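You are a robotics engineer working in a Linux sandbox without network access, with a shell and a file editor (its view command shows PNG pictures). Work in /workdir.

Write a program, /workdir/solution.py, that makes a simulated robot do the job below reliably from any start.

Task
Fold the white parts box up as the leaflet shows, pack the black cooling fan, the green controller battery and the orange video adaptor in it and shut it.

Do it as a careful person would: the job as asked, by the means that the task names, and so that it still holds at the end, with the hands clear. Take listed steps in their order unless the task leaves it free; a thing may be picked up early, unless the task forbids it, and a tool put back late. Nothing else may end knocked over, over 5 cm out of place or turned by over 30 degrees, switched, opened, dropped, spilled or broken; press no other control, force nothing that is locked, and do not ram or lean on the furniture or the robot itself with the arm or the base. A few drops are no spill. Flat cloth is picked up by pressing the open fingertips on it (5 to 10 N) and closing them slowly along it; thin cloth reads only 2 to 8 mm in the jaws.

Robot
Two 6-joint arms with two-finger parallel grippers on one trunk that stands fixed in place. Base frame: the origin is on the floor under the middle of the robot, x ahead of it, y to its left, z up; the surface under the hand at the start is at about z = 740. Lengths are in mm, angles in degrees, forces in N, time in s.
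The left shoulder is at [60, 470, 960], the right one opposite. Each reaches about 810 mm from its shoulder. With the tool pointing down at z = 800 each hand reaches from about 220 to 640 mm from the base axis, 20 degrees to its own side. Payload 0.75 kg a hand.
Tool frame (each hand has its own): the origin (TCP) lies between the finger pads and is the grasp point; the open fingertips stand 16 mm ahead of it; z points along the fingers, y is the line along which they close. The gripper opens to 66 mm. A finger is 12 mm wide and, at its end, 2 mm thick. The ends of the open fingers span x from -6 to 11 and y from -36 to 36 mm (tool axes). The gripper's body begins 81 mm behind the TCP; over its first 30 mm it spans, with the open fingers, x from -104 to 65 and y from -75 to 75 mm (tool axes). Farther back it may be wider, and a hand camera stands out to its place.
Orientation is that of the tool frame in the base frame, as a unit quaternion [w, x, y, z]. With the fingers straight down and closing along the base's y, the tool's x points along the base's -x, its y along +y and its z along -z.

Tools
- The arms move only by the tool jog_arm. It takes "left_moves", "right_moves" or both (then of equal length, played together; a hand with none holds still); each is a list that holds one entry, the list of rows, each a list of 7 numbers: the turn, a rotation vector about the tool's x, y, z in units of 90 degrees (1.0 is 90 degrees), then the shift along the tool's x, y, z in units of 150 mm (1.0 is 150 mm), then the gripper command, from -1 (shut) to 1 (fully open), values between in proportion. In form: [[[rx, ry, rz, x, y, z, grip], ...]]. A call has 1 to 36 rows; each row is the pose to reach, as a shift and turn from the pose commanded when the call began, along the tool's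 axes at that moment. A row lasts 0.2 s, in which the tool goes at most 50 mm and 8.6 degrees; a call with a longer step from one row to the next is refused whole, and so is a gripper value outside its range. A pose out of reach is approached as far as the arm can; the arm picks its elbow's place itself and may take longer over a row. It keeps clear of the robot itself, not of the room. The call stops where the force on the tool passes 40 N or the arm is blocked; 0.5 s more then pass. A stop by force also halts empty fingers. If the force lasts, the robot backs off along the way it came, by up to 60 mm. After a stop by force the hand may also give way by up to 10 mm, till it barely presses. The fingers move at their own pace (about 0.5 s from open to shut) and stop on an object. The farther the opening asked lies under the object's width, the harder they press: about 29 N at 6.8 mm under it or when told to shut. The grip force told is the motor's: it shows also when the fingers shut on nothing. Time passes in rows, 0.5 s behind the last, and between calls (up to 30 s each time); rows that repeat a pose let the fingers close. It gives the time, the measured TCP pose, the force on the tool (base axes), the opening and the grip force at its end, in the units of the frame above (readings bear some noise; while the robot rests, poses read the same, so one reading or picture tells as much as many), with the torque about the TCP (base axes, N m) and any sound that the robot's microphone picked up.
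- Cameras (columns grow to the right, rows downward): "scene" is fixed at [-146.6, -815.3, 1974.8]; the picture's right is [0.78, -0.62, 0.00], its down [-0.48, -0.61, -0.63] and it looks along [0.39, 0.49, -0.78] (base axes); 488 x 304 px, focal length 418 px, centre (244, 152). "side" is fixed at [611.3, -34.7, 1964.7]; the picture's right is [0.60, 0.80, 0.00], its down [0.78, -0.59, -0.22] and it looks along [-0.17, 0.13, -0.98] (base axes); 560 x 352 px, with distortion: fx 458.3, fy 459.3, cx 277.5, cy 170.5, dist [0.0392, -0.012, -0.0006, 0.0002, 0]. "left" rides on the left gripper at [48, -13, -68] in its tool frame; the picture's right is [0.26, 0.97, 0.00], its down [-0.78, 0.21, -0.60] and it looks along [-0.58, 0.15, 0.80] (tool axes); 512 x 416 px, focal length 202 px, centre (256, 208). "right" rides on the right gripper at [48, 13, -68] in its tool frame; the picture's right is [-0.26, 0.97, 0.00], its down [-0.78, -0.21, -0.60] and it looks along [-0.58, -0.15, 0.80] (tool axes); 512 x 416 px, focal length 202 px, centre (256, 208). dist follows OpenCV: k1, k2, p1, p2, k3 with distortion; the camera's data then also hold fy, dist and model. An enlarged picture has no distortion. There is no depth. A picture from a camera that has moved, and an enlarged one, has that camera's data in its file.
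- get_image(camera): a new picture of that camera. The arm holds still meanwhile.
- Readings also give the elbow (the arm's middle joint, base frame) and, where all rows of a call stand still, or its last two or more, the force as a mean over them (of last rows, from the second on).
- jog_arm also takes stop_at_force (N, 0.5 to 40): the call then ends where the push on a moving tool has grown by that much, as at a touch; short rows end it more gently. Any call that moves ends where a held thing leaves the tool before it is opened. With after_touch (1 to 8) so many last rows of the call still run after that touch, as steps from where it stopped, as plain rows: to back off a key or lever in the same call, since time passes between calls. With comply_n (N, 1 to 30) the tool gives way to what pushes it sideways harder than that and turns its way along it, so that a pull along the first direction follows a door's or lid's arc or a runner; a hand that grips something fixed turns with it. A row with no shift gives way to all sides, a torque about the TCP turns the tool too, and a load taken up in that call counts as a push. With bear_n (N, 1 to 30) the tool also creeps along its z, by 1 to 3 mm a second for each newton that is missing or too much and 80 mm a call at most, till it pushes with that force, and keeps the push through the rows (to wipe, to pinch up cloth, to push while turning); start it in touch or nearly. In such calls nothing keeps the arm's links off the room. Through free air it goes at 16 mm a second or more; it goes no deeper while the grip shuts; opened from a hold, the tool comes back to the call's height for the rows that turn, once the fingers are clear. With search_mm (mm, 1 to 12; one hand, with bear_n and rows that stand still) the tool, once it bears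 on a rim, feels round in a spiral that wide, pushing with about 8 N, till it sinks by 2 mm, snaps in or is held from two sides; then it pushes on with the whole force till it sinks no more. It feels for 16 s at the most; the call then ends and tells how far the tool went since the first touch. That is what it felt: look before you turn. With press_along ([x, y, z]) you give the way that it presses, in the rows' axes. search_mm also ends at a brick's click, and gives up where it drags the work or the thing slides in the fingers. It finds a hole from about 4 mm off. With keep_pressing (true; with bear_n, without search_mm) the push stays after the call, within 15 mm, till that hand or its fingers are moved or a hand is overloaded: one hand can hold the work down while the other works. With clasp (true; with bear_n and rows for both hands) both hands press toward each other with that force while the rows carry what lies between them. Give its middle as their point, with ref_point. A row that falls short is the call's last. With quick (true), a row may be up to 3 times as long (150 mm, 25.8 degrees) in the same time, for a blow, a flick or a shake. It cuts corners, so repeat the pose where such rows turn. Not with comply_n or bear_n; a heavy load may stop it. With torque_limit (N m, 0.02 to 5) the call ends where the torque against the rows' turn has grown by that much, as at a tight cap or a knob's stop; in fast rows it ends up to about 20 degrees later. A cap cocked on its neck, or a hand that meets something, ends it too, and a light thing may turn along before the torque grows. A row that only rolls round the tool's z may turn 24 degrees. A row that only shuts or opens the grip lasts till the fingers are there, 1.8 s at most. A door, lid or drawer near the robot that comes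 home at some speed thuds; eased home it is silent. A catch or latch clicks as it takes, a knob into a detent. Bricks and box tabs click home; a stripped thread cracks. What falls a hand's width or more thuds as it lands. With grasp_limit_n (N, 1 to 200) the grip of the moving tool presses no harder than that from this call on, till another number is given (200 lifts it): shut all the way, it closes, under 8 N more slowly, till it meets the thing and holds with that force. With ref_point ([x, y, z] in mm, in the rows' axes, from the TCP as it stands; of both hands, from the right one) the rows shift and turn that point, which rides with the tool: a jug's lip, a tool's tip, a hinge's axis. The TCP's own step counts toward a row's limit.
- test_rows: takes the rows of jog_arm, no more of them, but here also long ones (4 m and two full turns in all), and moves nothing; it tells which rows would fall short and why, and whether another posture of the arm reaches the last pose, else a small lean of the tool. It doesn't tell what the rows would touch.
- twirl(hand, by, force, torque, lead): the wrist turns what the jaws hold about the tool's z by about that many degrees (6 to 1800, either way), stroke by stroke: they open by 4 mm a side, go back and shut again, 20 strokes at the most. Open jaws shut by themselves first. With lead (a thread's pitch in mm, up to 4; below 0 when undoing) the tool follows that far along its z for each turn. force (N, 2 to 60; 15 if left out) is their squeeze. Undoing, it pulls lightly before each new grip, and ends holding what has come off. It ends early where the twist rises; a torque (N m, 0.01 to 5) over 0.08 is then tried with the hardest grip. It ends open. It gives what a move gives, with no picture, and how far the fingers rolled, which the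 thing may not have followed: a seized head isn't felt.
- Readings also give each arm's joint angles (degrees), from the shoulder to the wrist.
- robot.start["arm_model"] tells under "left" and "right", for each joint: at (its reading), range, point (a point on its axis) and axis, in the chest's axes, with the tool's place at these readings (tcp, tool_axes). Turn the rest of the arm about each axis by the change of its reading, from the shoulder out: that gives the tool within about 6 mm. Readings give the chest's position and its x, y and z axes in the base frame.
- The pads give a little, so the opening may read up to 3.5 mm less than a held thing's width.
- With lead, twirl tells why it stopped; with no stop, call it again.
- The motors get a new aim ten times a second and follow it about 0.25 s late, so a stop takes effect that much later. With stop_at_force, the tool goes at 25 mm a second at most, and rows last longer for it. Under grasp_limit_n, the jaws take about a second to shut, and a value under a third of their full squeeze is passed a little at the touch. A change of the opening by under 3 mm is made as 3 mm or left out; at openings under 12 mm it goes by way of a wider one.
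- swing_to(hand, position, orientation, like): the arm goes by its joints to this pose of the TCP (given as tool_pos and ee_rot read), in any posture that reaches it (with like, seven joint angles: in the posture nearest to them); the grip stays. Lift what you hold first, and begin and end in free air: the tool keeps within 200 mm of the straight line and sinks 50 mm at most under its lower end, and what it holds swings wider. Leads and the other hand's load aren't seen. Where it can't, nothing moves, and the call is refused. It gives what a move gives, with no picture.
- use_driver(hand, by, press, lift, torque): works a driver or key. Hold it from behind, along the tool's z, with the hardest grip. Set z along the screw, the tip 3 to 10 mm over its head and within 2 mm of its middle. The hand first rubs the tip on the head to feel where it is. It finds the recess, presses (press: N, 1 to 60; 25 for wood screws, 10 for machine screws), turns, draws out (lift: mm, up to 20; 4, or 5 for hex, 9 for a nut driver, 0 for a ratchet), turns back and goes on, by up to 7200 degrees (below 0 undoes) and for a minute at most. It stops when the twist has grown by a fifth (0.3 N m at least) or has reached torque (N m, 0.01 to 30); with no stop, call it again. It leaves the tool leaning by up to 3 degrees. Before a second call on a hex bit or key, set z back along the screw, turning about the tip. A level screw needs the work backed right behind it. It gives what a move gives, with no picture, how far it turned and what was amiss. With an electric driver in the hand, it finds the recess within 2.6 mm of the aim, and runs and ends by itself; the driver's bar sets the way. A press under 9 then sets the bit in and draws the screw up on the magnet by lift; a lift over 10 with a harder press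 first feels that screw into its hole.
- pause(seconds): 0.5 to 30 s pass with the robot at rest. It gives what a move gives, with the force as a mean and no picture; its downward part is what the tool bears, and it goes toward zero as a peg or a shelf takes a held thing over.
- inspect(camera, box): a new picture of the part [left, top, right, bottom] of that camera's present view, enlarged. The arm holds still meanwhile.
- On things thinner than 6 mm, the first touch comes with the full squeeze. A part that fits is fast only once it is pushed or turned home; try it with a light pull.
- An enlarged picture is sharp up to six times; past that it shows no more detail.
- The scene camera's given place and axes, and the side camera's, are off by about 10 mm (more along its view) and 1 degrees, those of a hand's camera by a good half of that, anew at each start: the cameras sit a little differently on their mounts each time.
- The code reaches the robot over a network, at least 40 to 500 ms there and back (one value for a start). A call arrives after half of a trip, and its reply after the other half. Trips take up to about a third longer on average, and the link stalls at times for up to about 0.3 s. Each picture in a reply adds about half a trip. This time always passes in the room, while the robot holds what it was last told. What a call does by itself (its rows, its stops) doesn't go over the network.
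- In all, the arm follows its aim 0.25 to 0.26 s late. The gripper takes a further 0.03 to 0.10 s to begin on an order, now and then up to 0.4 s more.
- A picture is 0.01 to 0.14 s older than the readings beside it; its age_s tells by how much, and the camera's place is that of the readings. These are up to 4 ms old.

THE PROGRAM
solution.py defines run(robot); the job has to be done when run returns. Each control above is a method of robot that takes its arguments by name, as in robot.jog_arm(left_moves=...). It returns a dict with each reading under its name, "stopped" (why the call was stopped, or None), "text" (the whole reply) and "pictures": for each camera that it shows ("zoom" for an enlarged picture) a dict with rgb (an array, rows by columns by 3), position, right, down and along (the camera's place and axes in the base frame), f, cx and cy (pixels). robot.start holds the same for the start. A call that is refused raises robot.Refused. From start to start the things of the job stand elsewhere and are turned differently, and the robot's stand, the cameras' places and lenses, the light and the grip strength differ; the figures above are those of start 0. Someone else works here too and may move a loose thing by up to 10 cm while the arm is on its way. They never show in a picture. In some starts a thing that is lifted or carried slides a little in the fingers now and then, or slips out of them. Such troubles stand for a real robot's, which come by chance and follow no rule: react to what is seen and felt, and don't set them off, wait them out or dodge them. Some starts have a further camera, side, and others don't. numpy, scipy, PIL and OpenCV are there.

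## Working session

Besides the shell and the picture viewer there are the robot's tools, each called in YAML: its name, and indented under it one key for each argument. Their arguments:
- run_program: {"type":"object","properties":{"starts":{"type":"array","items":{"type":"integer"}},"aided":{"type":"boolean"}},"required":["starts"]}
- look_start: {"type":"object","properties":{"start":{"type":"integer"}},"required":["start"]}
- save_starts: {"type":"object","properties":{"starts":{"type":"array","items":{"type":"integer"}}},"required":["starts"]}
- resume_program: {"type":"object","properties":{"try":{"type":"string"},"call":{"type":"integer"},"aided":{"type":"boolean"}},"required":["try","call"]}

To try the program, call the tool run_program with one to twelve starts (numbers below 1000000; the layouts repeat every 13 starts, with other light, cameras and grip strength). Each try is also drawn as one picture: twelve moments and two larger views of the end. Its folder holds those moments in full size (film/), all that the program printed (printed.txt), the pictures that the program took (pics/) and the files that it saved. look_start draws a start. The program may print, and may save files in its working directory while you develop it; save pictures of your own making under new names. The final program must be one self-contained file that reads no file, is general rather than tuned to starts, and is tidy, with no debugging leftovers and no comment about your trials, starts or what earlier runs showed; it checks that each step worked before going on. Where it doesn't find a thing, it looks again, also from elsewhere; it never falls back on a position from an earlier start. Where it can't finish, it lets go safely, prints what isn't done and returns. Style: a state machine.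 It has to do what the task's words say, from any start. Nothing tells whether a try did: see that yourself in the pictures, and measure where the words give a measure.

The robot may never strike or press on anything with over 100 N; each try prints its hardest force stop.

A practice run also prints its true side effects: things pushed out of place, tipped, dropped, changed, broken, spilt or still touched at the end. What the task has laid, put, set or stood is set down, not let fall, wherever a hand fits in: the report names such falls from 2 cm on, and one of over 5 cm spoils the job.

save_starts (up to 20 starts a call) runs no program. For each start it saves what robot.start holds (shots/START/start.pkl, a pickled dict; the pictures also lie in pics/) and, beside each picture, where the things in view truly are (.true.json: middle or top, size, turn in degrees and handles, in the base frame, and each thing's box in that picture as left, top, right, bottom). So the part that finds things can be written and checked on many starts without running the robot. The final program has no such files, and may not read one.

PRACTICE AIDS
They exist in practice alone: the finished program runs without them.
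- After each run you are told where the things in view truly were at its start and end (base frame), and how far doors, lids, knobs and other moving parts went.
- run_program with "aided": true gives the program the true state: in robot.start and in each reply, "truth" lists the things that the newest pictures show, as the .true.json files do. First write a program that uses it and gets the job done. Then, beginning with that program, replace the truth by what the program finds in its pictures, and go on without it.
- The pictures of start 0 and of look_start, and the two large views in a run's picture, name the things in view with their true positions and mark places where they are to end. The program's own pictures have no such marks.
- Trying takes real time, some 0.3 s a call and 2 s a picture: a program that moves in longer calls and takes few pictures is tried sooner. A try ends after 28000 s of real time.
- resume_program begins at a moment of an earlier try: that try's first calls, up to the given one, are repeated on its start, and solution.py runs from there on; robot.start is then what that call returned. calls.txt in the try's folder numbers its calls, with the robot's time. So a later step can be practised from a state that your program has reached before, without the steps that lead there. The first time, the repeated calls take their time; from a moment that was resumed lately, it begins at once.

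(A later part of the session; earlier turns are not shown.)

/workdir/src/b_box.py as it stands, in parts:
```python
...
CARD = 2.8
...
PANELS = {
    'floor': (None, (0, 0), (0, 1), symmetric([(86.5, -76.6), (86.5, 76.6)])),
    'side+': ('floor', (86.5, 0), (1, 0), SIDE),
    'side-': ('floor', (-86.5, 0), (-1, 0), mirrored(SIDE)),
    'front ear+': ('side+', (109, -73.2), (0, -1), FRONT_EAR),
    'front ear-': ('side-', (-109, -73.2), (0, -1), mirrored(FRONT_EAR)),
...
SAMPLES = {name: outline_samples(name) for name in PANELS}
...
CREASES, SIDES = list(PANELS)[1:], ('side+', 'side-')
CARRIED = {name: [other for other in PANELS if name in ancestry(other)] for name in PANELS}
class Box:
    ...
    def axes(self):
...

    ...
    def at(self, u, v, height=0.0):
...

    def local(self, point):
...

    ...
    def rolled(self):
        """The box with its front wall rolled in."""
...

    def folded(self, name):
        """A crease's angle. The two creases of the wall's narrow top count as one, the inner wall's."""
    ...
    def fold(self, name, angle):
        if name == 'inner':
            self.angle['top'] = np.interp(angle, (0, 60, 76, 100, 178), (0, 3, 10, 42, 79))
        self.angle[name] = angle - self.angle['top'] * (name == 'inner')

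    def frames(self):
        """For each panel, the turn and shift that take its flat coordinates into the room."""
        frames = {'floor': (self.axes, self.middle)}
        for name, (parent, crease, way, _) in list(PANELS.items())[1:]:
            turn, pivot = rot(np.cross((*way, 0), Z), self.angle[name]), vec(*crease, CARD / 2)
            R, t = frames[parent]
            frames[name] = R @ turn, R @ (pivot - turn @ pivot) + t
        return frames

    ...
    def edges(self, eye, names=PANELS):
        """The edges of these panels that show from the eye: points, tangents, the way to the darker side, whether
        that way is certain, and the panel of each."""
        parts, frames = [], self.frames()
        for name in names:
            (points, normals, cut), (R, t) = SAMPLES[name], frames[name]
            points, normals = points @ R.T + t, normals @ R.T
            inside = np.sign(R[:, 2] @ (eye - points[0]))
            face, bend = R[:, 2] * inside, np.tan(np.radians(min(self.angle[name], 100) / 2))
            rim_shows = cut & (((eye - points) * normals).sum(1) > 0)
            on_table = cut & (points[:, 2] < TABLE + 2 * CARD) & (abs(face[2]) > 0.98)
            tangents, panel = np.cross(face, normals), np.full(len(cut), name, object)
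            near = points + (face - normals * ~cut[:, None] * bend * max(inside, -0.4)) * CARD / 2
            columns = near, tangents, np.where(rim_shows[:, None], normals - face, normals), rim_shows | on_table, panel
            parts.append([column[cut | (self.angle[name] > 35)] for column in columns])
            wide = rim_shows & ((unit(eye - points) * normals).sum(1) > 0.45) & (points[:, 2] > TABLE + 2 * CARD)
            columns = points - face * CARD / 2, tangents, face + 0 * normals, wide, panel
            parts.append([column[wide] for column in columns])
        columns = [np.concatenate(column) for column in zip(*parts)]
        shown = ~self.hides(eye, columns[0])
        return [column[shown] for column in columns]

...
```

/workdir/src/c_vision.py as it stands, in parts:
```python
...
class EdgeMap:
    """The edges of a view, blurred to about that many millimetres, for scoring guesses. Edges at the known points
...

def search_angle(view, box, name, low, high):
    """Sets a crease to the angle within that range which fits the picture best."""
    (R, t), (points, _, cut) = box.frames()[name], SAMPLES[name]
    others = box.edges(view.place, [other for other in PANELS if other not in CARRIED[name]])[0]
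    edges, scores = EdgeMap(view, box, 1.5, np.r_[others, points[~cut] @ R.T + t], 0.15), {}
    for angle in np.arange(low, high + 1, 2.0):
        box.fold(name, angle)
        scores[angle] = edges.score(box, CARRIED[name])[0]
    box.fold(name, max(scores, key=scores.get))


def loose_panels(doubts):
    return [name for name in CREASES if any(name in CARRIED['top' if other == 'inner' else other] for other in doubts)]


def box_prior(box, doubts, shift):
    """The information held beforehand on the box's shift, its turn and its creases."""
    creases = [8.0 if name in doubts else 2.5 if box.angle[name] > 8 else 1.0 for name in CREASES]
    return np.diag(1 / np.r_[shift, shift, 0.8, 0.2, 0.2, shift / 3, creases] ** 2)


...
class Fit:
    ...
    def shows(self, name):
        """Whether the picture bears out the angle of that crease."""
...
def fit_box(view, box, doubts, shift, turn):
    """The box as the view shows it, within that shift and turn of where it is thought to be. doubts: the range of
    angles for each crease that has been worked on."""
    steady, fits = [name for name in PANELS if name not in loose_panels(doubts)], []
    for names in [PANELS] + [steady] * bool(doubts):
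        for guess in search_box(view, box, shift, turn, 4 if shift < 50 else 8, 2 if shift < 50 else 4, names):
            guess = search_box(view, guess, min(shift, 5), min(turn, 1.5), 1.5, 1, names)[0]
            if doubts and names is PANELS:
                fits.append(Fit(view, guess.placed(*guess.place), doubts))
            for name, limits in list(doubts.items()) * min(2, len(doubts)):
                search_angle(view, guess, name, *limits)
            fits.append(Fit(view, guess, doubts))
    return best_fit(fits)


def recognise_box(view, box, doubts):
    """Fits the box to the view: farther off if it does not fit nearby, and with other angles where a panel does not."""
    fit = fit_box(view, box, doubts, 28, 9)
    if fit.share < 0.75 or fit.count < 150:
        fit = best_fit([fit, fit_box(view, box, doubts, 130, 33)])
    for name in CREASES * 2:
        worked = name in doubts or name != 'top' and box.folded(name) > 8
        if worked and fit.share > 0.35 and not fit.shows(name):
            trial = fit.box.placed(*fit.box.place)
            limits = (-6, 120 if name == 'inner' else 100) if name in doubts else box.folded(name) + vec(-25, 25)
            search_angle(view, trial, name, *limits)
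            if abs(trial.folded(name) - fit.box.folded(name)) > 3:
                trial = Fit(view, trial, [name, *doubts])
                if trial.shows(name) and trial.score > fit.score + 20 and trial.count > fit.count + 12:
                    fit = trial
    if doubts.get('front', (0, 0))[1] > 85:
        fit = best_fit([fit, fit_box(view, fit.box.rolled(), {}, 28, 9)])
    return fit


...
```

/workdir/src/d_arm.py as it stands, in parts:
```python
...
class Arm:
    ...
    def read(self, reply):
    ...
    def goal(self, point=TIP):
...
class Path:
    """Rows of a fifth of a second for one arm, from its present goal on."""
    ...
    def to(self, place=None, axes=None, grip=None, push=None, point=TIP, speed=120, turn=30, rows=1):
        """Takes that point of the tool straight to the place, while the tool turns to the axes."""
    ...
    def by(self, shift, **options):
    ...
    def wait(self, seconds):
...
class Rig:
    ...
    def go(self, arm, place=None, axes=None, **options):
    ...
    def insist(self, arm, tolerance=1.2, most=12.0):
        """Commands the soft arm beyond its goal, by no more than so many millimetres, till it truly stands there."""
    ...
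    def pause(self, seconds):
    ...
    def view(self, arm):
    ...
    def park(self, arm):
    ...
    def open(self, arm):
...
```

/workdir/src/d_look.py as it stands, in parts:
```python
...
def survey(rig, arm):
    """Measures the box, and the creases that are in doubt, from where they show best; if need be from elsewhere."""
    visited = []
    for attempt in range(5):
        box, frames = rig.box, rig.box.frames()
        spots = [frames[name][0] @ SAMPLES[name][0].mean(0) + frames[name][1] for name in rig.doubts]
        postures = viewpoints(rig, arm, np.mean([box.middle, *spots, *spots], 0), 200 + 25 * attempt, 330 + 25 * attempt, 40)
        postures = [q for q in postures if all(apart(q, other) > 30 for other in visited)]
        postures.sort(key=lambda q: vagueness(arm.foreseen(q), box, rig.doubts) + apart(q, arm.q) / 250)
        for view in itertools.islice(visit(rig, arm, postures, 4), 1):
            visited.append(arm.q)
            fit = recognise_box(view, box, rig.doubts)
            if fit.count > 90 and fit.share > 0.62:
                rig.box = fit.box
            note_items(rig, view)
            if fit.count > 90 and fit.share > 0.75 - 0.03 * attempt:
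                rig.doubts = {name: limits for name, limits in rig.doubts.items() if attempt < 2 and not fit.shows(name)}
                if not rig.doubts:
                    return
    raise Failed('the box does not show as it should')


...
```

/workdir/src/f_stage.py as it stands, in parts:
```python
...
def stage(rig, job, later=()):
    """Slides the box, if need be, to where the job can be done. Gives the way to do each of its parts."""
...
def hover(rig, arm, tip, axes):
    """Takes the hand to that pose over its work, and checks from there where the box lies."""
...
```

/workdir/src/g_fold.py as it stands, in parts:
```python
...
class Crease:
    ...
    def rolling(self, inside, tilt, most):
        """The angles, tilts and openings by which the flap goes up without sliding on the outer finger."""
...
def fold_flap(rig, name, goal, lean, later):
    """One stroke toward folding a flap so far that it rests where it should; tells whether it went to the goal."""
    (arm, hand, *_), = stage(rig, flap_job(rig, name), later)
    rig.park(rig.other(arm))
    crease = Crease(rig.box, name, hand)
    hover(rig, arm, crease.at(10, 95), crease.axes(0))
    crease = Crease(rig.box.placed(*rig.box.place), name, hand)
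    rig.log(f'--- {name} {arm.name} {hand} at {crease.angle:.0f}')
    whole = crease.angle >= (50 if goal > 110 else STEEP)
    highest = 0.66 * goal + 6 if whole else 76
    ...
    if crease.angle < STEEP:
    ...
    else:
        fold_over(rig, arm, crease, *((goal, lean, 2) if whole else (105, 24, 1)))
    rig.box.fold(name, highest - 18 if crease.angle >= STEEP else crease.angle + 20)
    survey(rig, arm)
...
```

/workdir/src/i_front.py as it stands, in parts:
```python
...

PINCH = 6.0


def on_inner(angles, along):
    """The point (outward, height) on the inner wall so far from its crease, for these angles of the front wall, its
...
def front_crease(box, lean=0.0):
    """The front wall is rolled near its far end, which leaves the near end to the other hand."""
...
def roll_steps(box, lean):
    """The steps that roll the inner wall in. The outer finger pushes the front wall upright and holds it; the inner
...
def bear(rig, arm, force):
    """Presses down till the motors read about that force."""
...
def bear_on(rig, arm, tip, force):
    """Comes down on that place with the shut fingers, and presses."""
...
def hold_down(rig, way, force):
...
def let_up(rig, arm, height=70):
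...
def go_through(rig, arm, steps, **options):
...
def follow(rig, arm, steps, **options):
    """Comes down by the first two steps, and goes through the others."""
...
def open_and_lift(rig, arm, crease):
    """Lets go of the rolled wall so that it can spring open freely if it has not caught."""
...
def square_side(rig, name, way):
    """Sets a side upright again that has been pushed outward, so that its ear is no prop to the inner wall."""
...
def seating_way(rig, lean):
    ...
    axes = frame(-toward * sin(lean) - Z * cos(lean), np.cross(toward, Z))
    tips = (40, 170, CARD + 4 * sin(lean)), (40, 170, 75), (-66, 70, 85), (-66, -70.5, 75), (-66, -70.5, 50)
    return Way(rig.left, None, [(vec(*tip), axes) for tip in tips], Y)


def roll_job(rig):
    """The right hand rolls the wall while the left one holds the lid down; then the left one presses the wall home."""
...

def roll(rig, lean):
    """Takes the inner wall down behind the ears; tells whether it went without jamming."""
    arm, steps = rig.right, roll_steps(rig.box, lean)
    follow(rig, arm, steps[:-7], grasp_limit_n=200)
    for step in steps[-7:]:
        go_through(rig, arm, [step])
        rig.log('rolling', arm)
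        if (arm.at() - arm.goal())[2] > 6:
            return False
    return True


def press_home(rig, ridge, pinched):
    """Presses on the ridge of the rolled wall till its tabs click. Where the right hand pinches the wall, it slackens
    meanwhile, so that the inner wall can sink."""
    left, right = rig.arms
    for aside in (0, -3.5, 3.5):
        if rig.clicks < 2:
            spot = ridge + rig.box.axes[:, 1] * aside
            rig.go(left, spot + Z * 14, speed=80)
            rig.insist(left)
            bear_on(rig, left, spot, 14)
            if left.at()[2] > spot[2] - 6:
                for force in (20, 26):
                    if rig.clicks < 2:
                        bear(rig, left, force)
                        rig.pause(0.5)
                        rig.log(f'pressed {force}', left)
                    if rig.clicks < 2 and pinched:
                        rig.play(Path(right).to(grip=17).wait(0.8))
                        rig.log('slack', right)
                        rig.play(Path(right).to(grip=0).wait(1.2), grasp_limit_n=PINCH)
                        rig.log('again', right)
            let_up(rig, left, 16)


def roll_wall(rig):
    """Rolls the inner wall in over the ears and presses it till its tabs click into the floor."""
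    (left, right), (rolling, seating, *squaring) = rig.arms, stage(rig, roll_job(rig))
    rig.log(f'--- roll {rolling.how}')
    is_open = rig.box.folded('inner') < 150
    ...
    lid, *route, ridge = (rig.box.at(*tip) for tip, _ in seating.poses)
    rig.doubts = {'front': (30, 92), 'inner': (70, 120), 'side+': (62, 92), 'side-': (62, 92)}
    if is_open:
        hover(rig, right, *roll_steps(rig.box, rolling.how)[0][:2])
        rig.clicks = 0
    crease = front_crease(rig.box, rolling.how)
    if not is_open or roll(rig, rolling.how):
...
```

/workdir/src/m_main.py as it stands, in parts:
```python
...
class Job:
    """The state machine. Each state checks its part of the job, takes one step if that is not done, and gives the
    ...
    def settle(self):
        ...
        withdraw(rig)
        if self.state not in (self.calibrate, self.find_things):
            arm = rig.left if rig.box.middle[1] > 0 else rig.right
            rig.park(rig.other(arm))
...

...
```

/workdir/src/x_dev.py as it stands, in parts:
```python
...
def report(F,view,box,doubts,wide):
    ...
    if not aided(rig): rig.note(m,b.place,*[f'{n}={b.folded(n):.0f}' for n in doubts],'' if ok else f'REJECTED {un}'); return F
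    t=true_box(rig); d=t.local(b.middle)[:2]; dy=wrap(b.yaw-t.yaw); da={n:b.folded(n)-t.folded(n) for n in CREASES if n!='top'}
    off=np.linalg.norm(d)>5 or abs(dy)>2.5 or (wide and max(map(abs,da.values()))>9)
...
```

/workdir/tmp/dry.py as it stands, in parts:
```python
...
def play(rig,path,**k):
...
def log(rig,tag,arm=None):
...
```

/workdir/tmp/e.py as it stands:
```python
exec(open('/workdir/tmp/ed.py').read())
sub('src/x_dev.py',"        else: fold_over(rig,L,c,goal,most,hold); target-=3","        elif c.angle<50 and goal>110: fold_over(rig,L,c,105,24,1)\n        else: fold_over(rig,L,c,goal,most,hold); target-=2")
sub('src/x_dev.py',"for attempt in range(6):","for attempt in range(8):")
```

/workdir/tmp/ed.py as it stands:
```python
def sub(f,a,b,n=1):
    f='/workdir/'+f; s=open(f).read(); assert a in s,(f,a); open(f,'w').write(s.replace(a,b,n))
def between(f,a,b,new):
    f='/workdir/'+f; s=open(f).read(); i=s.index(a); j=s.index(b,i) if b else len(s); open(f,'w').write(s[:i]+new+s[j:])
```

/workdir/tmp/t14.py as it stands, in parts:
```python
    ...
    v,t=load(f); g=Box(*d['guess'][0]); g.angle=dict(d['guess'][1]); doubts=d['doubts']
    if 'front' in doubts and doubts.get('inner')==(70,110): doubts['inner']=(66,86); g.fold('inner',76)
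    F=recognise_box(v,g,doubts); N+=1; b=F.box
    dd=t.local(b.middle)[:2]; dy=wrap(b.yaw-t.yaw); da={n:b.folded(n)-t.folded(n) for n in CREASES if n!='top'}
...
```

View /workdir/tmp/m.png

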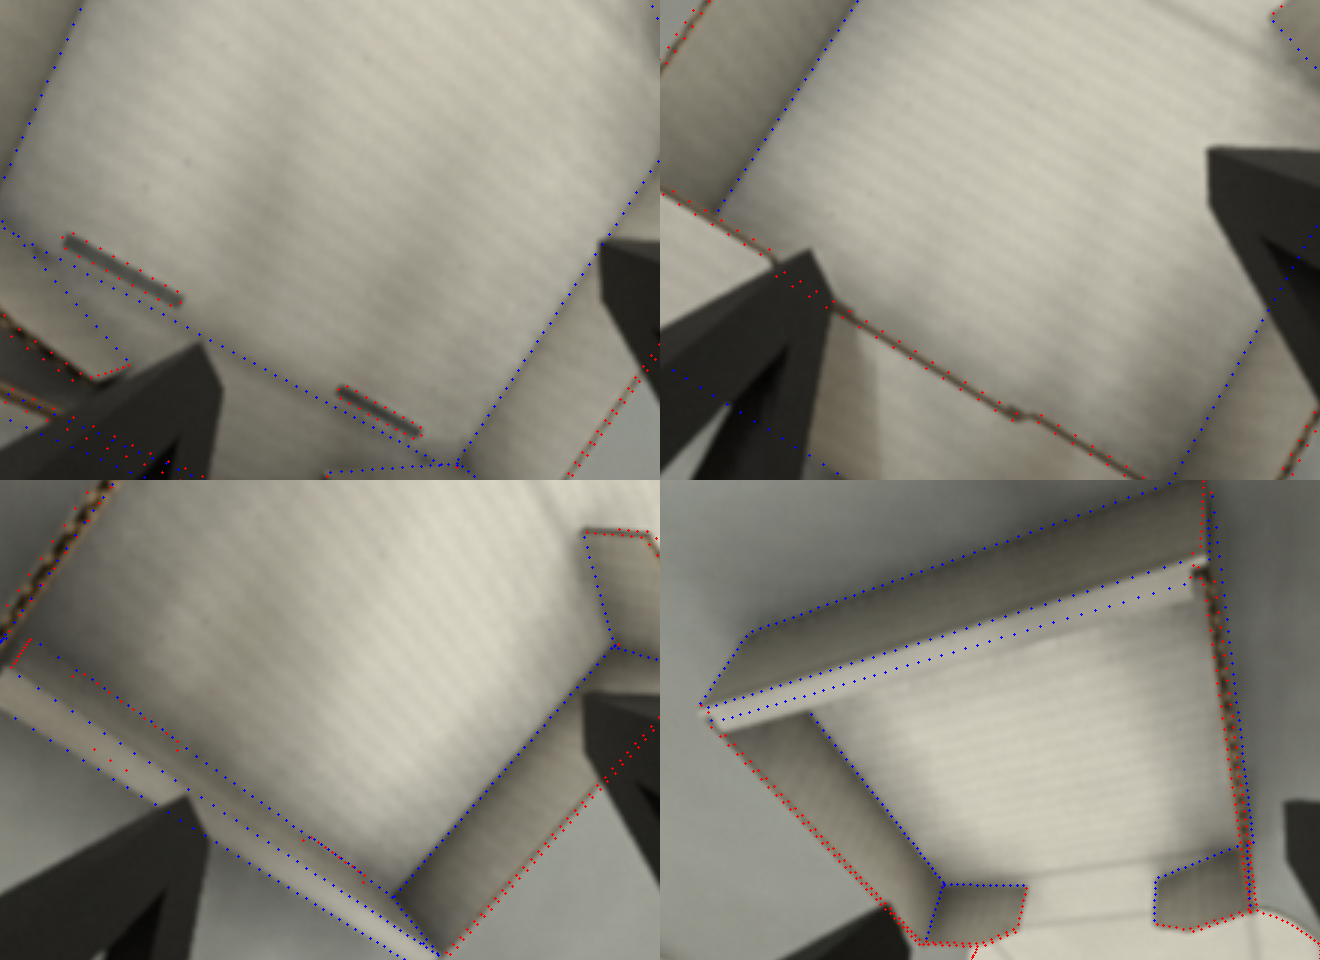

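```bash
cd /workdir && (OMP_NUM_THREADS=1 python3 tmp/t14.py '093_*' | tail -1; OMP_NUM_THREADS=1 timeout 400 python3 tmp/t14.py '086_start[19]' | tail -1) ; python3 - <<'E'
exec(open('/workdir/tmp/ed.py').read())
f='src/b_box.py'
sub(f,'''        if name == 'inner':
            self.angle['top'] = np.interp(angle, (0, 60, 76, 100, 178), (0, 3, 10, 42, 79))
''','')
between(f,"            inside = np.sign(R[:, 2]","            rim_shows",'''            inside, parent = np.sign(R[:, 2] @ (eye - points[0])), frames[PANELS[name][0] or name][0]
            corner = min(inside, np.sign(parent[:, 2] @ (eye - points[~cut].mean(0)))) if not cut.all() else inside
            face, bend = R[:, 2] * inside, np.tan(np.radians(min(self.angle[name], 100) / 2))
''')
sub(f,"near = points + (face - normals * ~cut[:, None] * bend * max(inside, -0.4)) * CARD / 2","near = points + np.where(cut[:, None], face, R[:, 2] * corner - normals * bend * max(corner, -0.4)) * CARD / 2")
f='src/c_vision.py'
between(f,"def search_angle","def loose_panels",'''def search_angle(view, box, name, doubts):
    """Sets a crease to the angle within its limits which fits the picture best. The front wall carries the inner one,
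    so these two are sought together."""
    (R, t), (points, _, cut) = box.frames()[name], SAMPLES[name]
    others = box.edges(view.place, [other for other in PANELS if other not in CARRIED[name]])[0]
    edges, names = EdgeMap(view, box, 1.5, np.r_[others, points[~cut] @ R.T + t], 0.15), [name]
    if name == 'front' and 'inner' in doubts:
        names.append('inner')

    def score(angles):
        for crease, angle in zip(names, angles):
            box.fold(crease, angle)
        return edges.score(box, CARRIED[name])[0]

    score(max(itertools.product(*(np.arange(doubts[crease][0], doubts[crease][1] + 1, 2.0 * len(names)) for crease in names)), key=score))


''')
sub(f,"creases = [8.0 if name in doubts else","creases = [8.0 if name in doubts or name == 'top' and 'inner' in doubts else")
sub(f,'''            for name, limits in list(doubts.items()) * min(2, len(doubts)):
                search_angle(view, guess, name, *limits)
''','''            for name in [*doubts, *(name for name in doubts if len(doubts) > 1 and name != 'front')]:
                search_angle(view, guess, name, doubts)
''')
sub(f,"search_angle(view, trial, name, *limits)","search_angle(view, trial, name, {name: limits})")
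sub('src/g_fold.py',"    rig.box.fold(name, highest - 18","    if name == 'inner':\n        rig.box.angle['top'] = 39.0 if whole else crease.angle / 7\n    rig.box.fold(name, highest - 18")
sub('src/i_front.py',"rig.doubts = {'front': (30, 92), 'inner': (70, 120), 'side+': (62, 92), 'side-': (62, 92)}","rig.doubts = {'front': (36, 88), 'inner': (76, 112), **dict.fromkeys((*SIDES, 'front ear+', 'front ear-'), (64, 92))}")
sub('tmp/t14.py',"    if 'front' in doubts and doubts.get('inner')==(70,110): doubts['inner']=(66,86); g.fold('inner',76)\n","""    if t.angle['top']>25 and g.angle['top']<70: a=g.folded('inner'); g.angle['top']=39; g.fold('inner',a)
    if doubts.get('front',(0,0))[1]>85:
        doubts={'front': (36, 88), 'inner': (76, 112), **dict.fromkeys((*SIDES, 'front ear+', 'front ear-'), (64, 92))}
        if g.angle['top']>70: g.angle.update(front=52,top=39,inner=51)
""")
E
OMP_NUM_THREADS=1 python3 tmp/t14.py '093_*' | cut -c1-220
```

```text
21 79.41386651992798 [0.69 0.69 0.7  0.71] 1.0
start1/v0125 OFF 331 0.81 [6. 1.] 0 {} unseen []
start9/v0404 OFF 482 0.76 [ 1. -1.] 0 {'front ear+': (68, 23), 'front': (38, 9)} unseen []
start9/v0409 OFF 331 0.64 [ 1. -1.] -1 {'front ear+': (68, 25)} unseen []
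start9/v0411 OFF 244 0.62 [ 1. -1.] 0 {'front ear+': (68, 26), 'inner': (81, -8)} unseen []
start9/v0413 OFF 422 0.64 [-0. -0.] 0 {'front ear+': (68, 24), 'front': (38, 8), 'inner': (81, -11)} unseen []
start9/v0415 OFF 572 0.78 [-0. -1.] 0 {'front ear+': (68, 23)} unseen []
start9/v0429 ok 391 0.75 [-2. -0.] 0 {} unseen ['front ear+', 'front ear-']
start9/v0441 OFF 284 0.54 [0. 0.] 0 {'front ear+': (79, -10), 'front ear-': (78, -8), 'front': (51, -14), 'inner': (90, -20)} unseen []
start9/v0443 OFF 290 0.53 [-0.  0.] 0 {'front ear+': (79, -10), 'front ear-': (78, -8), 'front': (51, -10), 'inner': (90, -20)} unseen []
start9/v0445 OFF 402 0.79 [-0. -0.] 0 {'front ear+': (79, -10), 'inner': (90, -13)} unseen []
start9/v0447 OFF 338 0.50 [0. 0.] 0 {'front ear+': (79, -10), 'front ear-': (78, -8), 'front': (51, -16), 'inner': (90, -23)} unseen []
start9/v0449 OFF 386 0.70 [ 0. -0.] 0 {'front ear+': (79, -10), 'front ear-': (78, -8), 'inner': (90, -9)} unseen []
start9/v0453 OFF 403 0.73 [-0. -1.] 0 {'front ear+': (79, -11)} unseen []
start9/v0455 OFF 363 0.74 [ 0. -0.] 0 {'front ear+': (79, -11)} unseen []
start9/v0470 OFF 305 0.68 [-0. -1.] -1 {'front ear-': (76, 20)} unseen ['side+', 'side-', 'front ear+', 'front ear-']
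start9/v0472 OFF 237 0.82 [-0. -1.] -1 {'front ear+': (78, -12), 'front ear-': (76, 14)} unseen ['side-', 'front ear+', 'front ear-']
start9/v0474 OFF 370 0.80 [-1. -1.] 0 {'front ear+': (78, -9)} unseen []
21 80.57217192649841 [0.71 0.71 0.72 0.75] 0.8333333333333334Traceback (most recent call last):
  File "/workdir/tmp/t14.py", line 8, in <module>
    if 'front' in doubts and doubts.get('inner')==(70,110): doubts['inner']=(66,86); g.fold('inner',76)
                             ^^^^^^^^^^^^^^^^^^^^^^^^^^^^^
ValueError: The truth value of an array with more than one element is ambiguous. Use a.any() or a.all()
```

```bash
cd /workdir && python3 - <<'E'
exec(open('/workdir/tmp/ed.py').read())
f='src/b_box.py'
sub(f,"        for name in names:\n            (points, normals, cut)","        for name in [name for name in names if not self.covered(name)]:\n            (points, normals, cut)")
sub(f,"    def frames(self):",'''    def covered(self, name):
        """Whether the panel is a front ear that the raised wall hides too much to go by."""
        return name.startswith('front ear') and self.angle['front'] > 25

    def frames(self):''')
sub('src/c_vision.py',"if worked and fit.share > 0.35 and not fit.shows(name):","if worked and not box.covered(name) and fit.share > 0.35 and not fit.shows(name):")
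f='src/i_front.py'
sub(f,"    rig.doubts = {'front': (36, 88), 'inner': (76, 112), **dict.fromkeys((*SIDES, 'front ear+', 'front ear-'), (64, 92))}\n","")
sub(f,"        rig.clicks = 0\n","        rig.clicks, rig.doubts = 0, {'front': (36, 88), 'inner': (76, 112), 'side+': (64, 92), 'side-': (64, 92)}\n")
between('tmp/t14.py',"    if doubts.get('front',(0,0))[1]>85:","        if g.angle['top']>70","""    if doubts.get('front',(0,0))[1]>85 or '093_start9/v044' in f or '093_start9/v052' in f:
        doubts={'front': (36, 88), 'inner': (76, 112), 'side+': (64, 92), 'side-': (64, 92)}
""")
sub('tmp/t14.py',"for n in CREASES if n!='top'}","for n in CREASES if n!='top' and not t.covered(n)}")
sub('src/x_dev.py',"for n in CREASES if n!='top'}","for n in CREASES if n!='top' and not t.covered(n)}")
E
(OMP_NUM_THREADS=1 timeout 500 python3 tmp/t14.py '086_start[9]' > tmp/o1.txt &  OMP_NUM_THREADS=1 python3 tmp/t14.py '093_*' | cut -c1-220; wait; cut -c1-200 tmp/o1.txt)
```

```text
start9/v0404 OFF 449 0.87 [ 0. -1.] 0 {'front': (38, 8), 'inner': (81, -12)} unseen []
start9/v0411 OFF 209 0.68 [-1. -1.] 0 {'front': (38, 7), 'inner': (81, -9)} unseen []
start9/v0413 OFF 388 0.68 [-0. -0.] 0 {'front': (38, 8), 'inner': (81, -11)} unseen []
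start9/v0443 ok 272 0.74 [-0. -0.] 0 {} unseen ['side+']
start9/v0470 ok 273 0.76 [-0. -1.] 0 {} unseen ['side+']
start9/v0472 ok 230 0.85 [-1. -1.] -1 {} unseen ['side-']
start9/v0529 ok 335 0.73 [-1. -1.] 0 {} unseen ['front', 'inner']
21 143.68195295333862 [0.73 0.73 0.75 0.76] 0.7777777777777778
start9/v0121 OFF 384 0.80 [-0.  0.] 0 {'side+': (23, 31)} unseen []
start9/v0125 OFF 403 0.87 [ 0. -1.] 0 {'side+': (23, 20)} unseen []
start9/v0415 OFF 221 0.61 [ -0. -19.] 0 {'front': (51, 28), 'inner': (89, 8)} unseen ['side+']
start9/v0459 OFF 472 0.90 [-0.  1.] 0 {'side-': (86, -10)} unseen []
start9/v0480 OFF 370 0.90 [0. 1.] 0 {'side-': (88, -19)} unseen ['side-']
47 142.54598927497864 [0.79 0.81 0.85 0.86] 1.0
```

```bash
cd /workdir && python3 - <<'E'
exec(open('/workdir/tmp/ed.py').read())
f='src/i_front.py'
sub(f,"(-66, -70.5, 75), (-66, -70.5, 50)","(-66, -76, 75), (-66, -76, 50)")
sub(f,"PINCH = 6.0\n\n\n","")
between(f,"def roll(rig",None,'''def roll(rig, lean):
    """Takes the inner wall down behind the ears and pinches it there lightly; tells whether it went without jamming."""
    arm, steps = rig.right, roll_steps(rig.box, lean)
    follow(rig, arm, steps[:-7], grasp_limit_n=200)
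    for step in steps[-7:]:
        go_through(rig, arm, [step])
        if (arm.at() - arm.goal())[2] > 6:
            rig.log('jammed', arm)
            return False
    rig.play(Path(arm).to(grip=0, push=np.zeros(3)).wait(1.2), grasp_limit_n=6)
    rig.log('pinched', arm)
    rig.box.middle += rig.box.axes[:, 1] * np.clip(rig.box.local(arm.at())[1] + 73.2, -6, 6)
    return arm.opening < 14


def press_home(rig, way):
    """Takes the left hand from the lid to the ridge of the rolled wall, presses there till the tabs click, and puts it
    back on the lid."""
    arm, (lid, *route, ridge) = rig.left, (rig.box.at(*tip) for tip, _ in way.poses)
    let_up(rig, arm)
    rig.play(Path(arm).to(route[1]).to(route[2]))
    for aside in (0, -3, 3, -6):
        if rig.clicks < 2:
            spot = ridge + rig.box.axes[:, 1] * aside
            rig.go(arm, spot + Z * 14, speed=80)
            rig.insist(arm)
            bear_on(rig, arm, spot, 14)
            for force in (20, 25):
                if rig.clicks < 2 and arm.at()[2] > spot[2] - 6:
                    bear(rig, arm, force)
                    rig.pause(0.5)
                    rig.log(f'pressed {force}', arm)
            let_up(rig, arm, 16)
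    rig.play(Path(arm).to(route[2]).to(route[1]).to(route[0]))
    bear_on(rig, arm, lid, 14)


def roll_wall(rig):
    """Rolls the inner wall in over the ears and presses it till its tabs click into the floor."""
    (left, right), (rolling, seating, *squaring) = rig.arms, stage(rig, roll_job(rig))
    rig.log(f'--- roll {rolling.how}')
    is_open = rig.box.folded('inner') < 150
    for name, way in zip(SIDES * is_open, squaring):
        square_side(rig, name, way)
    rig.park(right)
    hold_down(rig, seating, 14)
    if is_open:
        hover(rig, right, *roll_steps(rig.box, rolling.how)[0][:2])
        rig.clicks, rig.doubts = 0, {'front': (36, 88), 'inner': (76, 112), 'side+': (64, 92), 'side-': (64, 92)}
        if roll(rig, rolling.how):
            press_home(rig, seating)
        open_and_lift(rig, right, front_crease(rig.box, rolling.how))
    else:
        press_home(rig, seating)
    let_up(rig, left)
    rig.park(left)
    if rig.clicks >= 2:
        rig.box, rig.doubts = rig.box.rolled(), {}
    survey(rig, right)
''')
sub('src/d_look.py',"if fit.count > 90 and fit.share > 0.75 - 0.03 * attempt:","if fit.count > 90 and fit.share > 0.72 - 0.025 * attempt:")
sub('src/m_main.py',"""        if self.state not in (self.calibrate, self.find_things):
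""","""        if self.state == self.roll_in and rig.clicks >= 2:
            rig.box, rig.doubts = rig.box.rolled(), {}
        if self.state not in (self.calibrate, self.find_things):
""")
E
cat > dev/r3.py <<'E'
LIMIT=2100; MISHAPS=5
_count=Job.count
def _c(job,what,most): _count(job,what,min(most,3) if 'rolling' in what or 'raising' in what else min(most,2) if 'shutting' in what else min(most,8))
Job.count=_c
E
OMP_NUM_THREADS=1 timeout 570 python3 tmp/dry.py 0 11 | sed -e 's/ skew 0//g; s/  */ /g; s/carry //g' | cut -c1-520; dev/mk.sh dev/r3.py; head -12 src/a_geom.py | grep -n THREADS; env | grep -i thread; nproc
```

```text
0: 28s battery L lean 40 lift 26 to [ 330. -110.]; [Lpinch [420. 240. -20.]]; fan R lean 0 lift 26 to [ 330. -250.]; [Lpinch [360. 45. -10.]]; roll -8; [Lpinch [360. 45. 5.]]; raise (-1, 1) -1; [Lpinch [330. 30. 0.]]; battery R lean 10 lift 58 to [300. 61.]; adaptor R lean 20 lift 110 to [361. 61.]; fan R lean 0 lift 58 to [322. 2.]; shut; DONE
11: 21s [Lpinch [405. 285. 190.]]; [Lpinch [315. 195. 275.]]; [Lpinch [375. 30. 350.]]; roll -8; raise (-1, 1) -1; [Lpinch [360. -15. 365.]]; battery R lean 20 lift 58 to [327. 13.]; adaptor R lean 10 lift 58 to [388. 19.]; fan R lean 0 lift 58 to [354. -44.]; shut; DONE
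2
```

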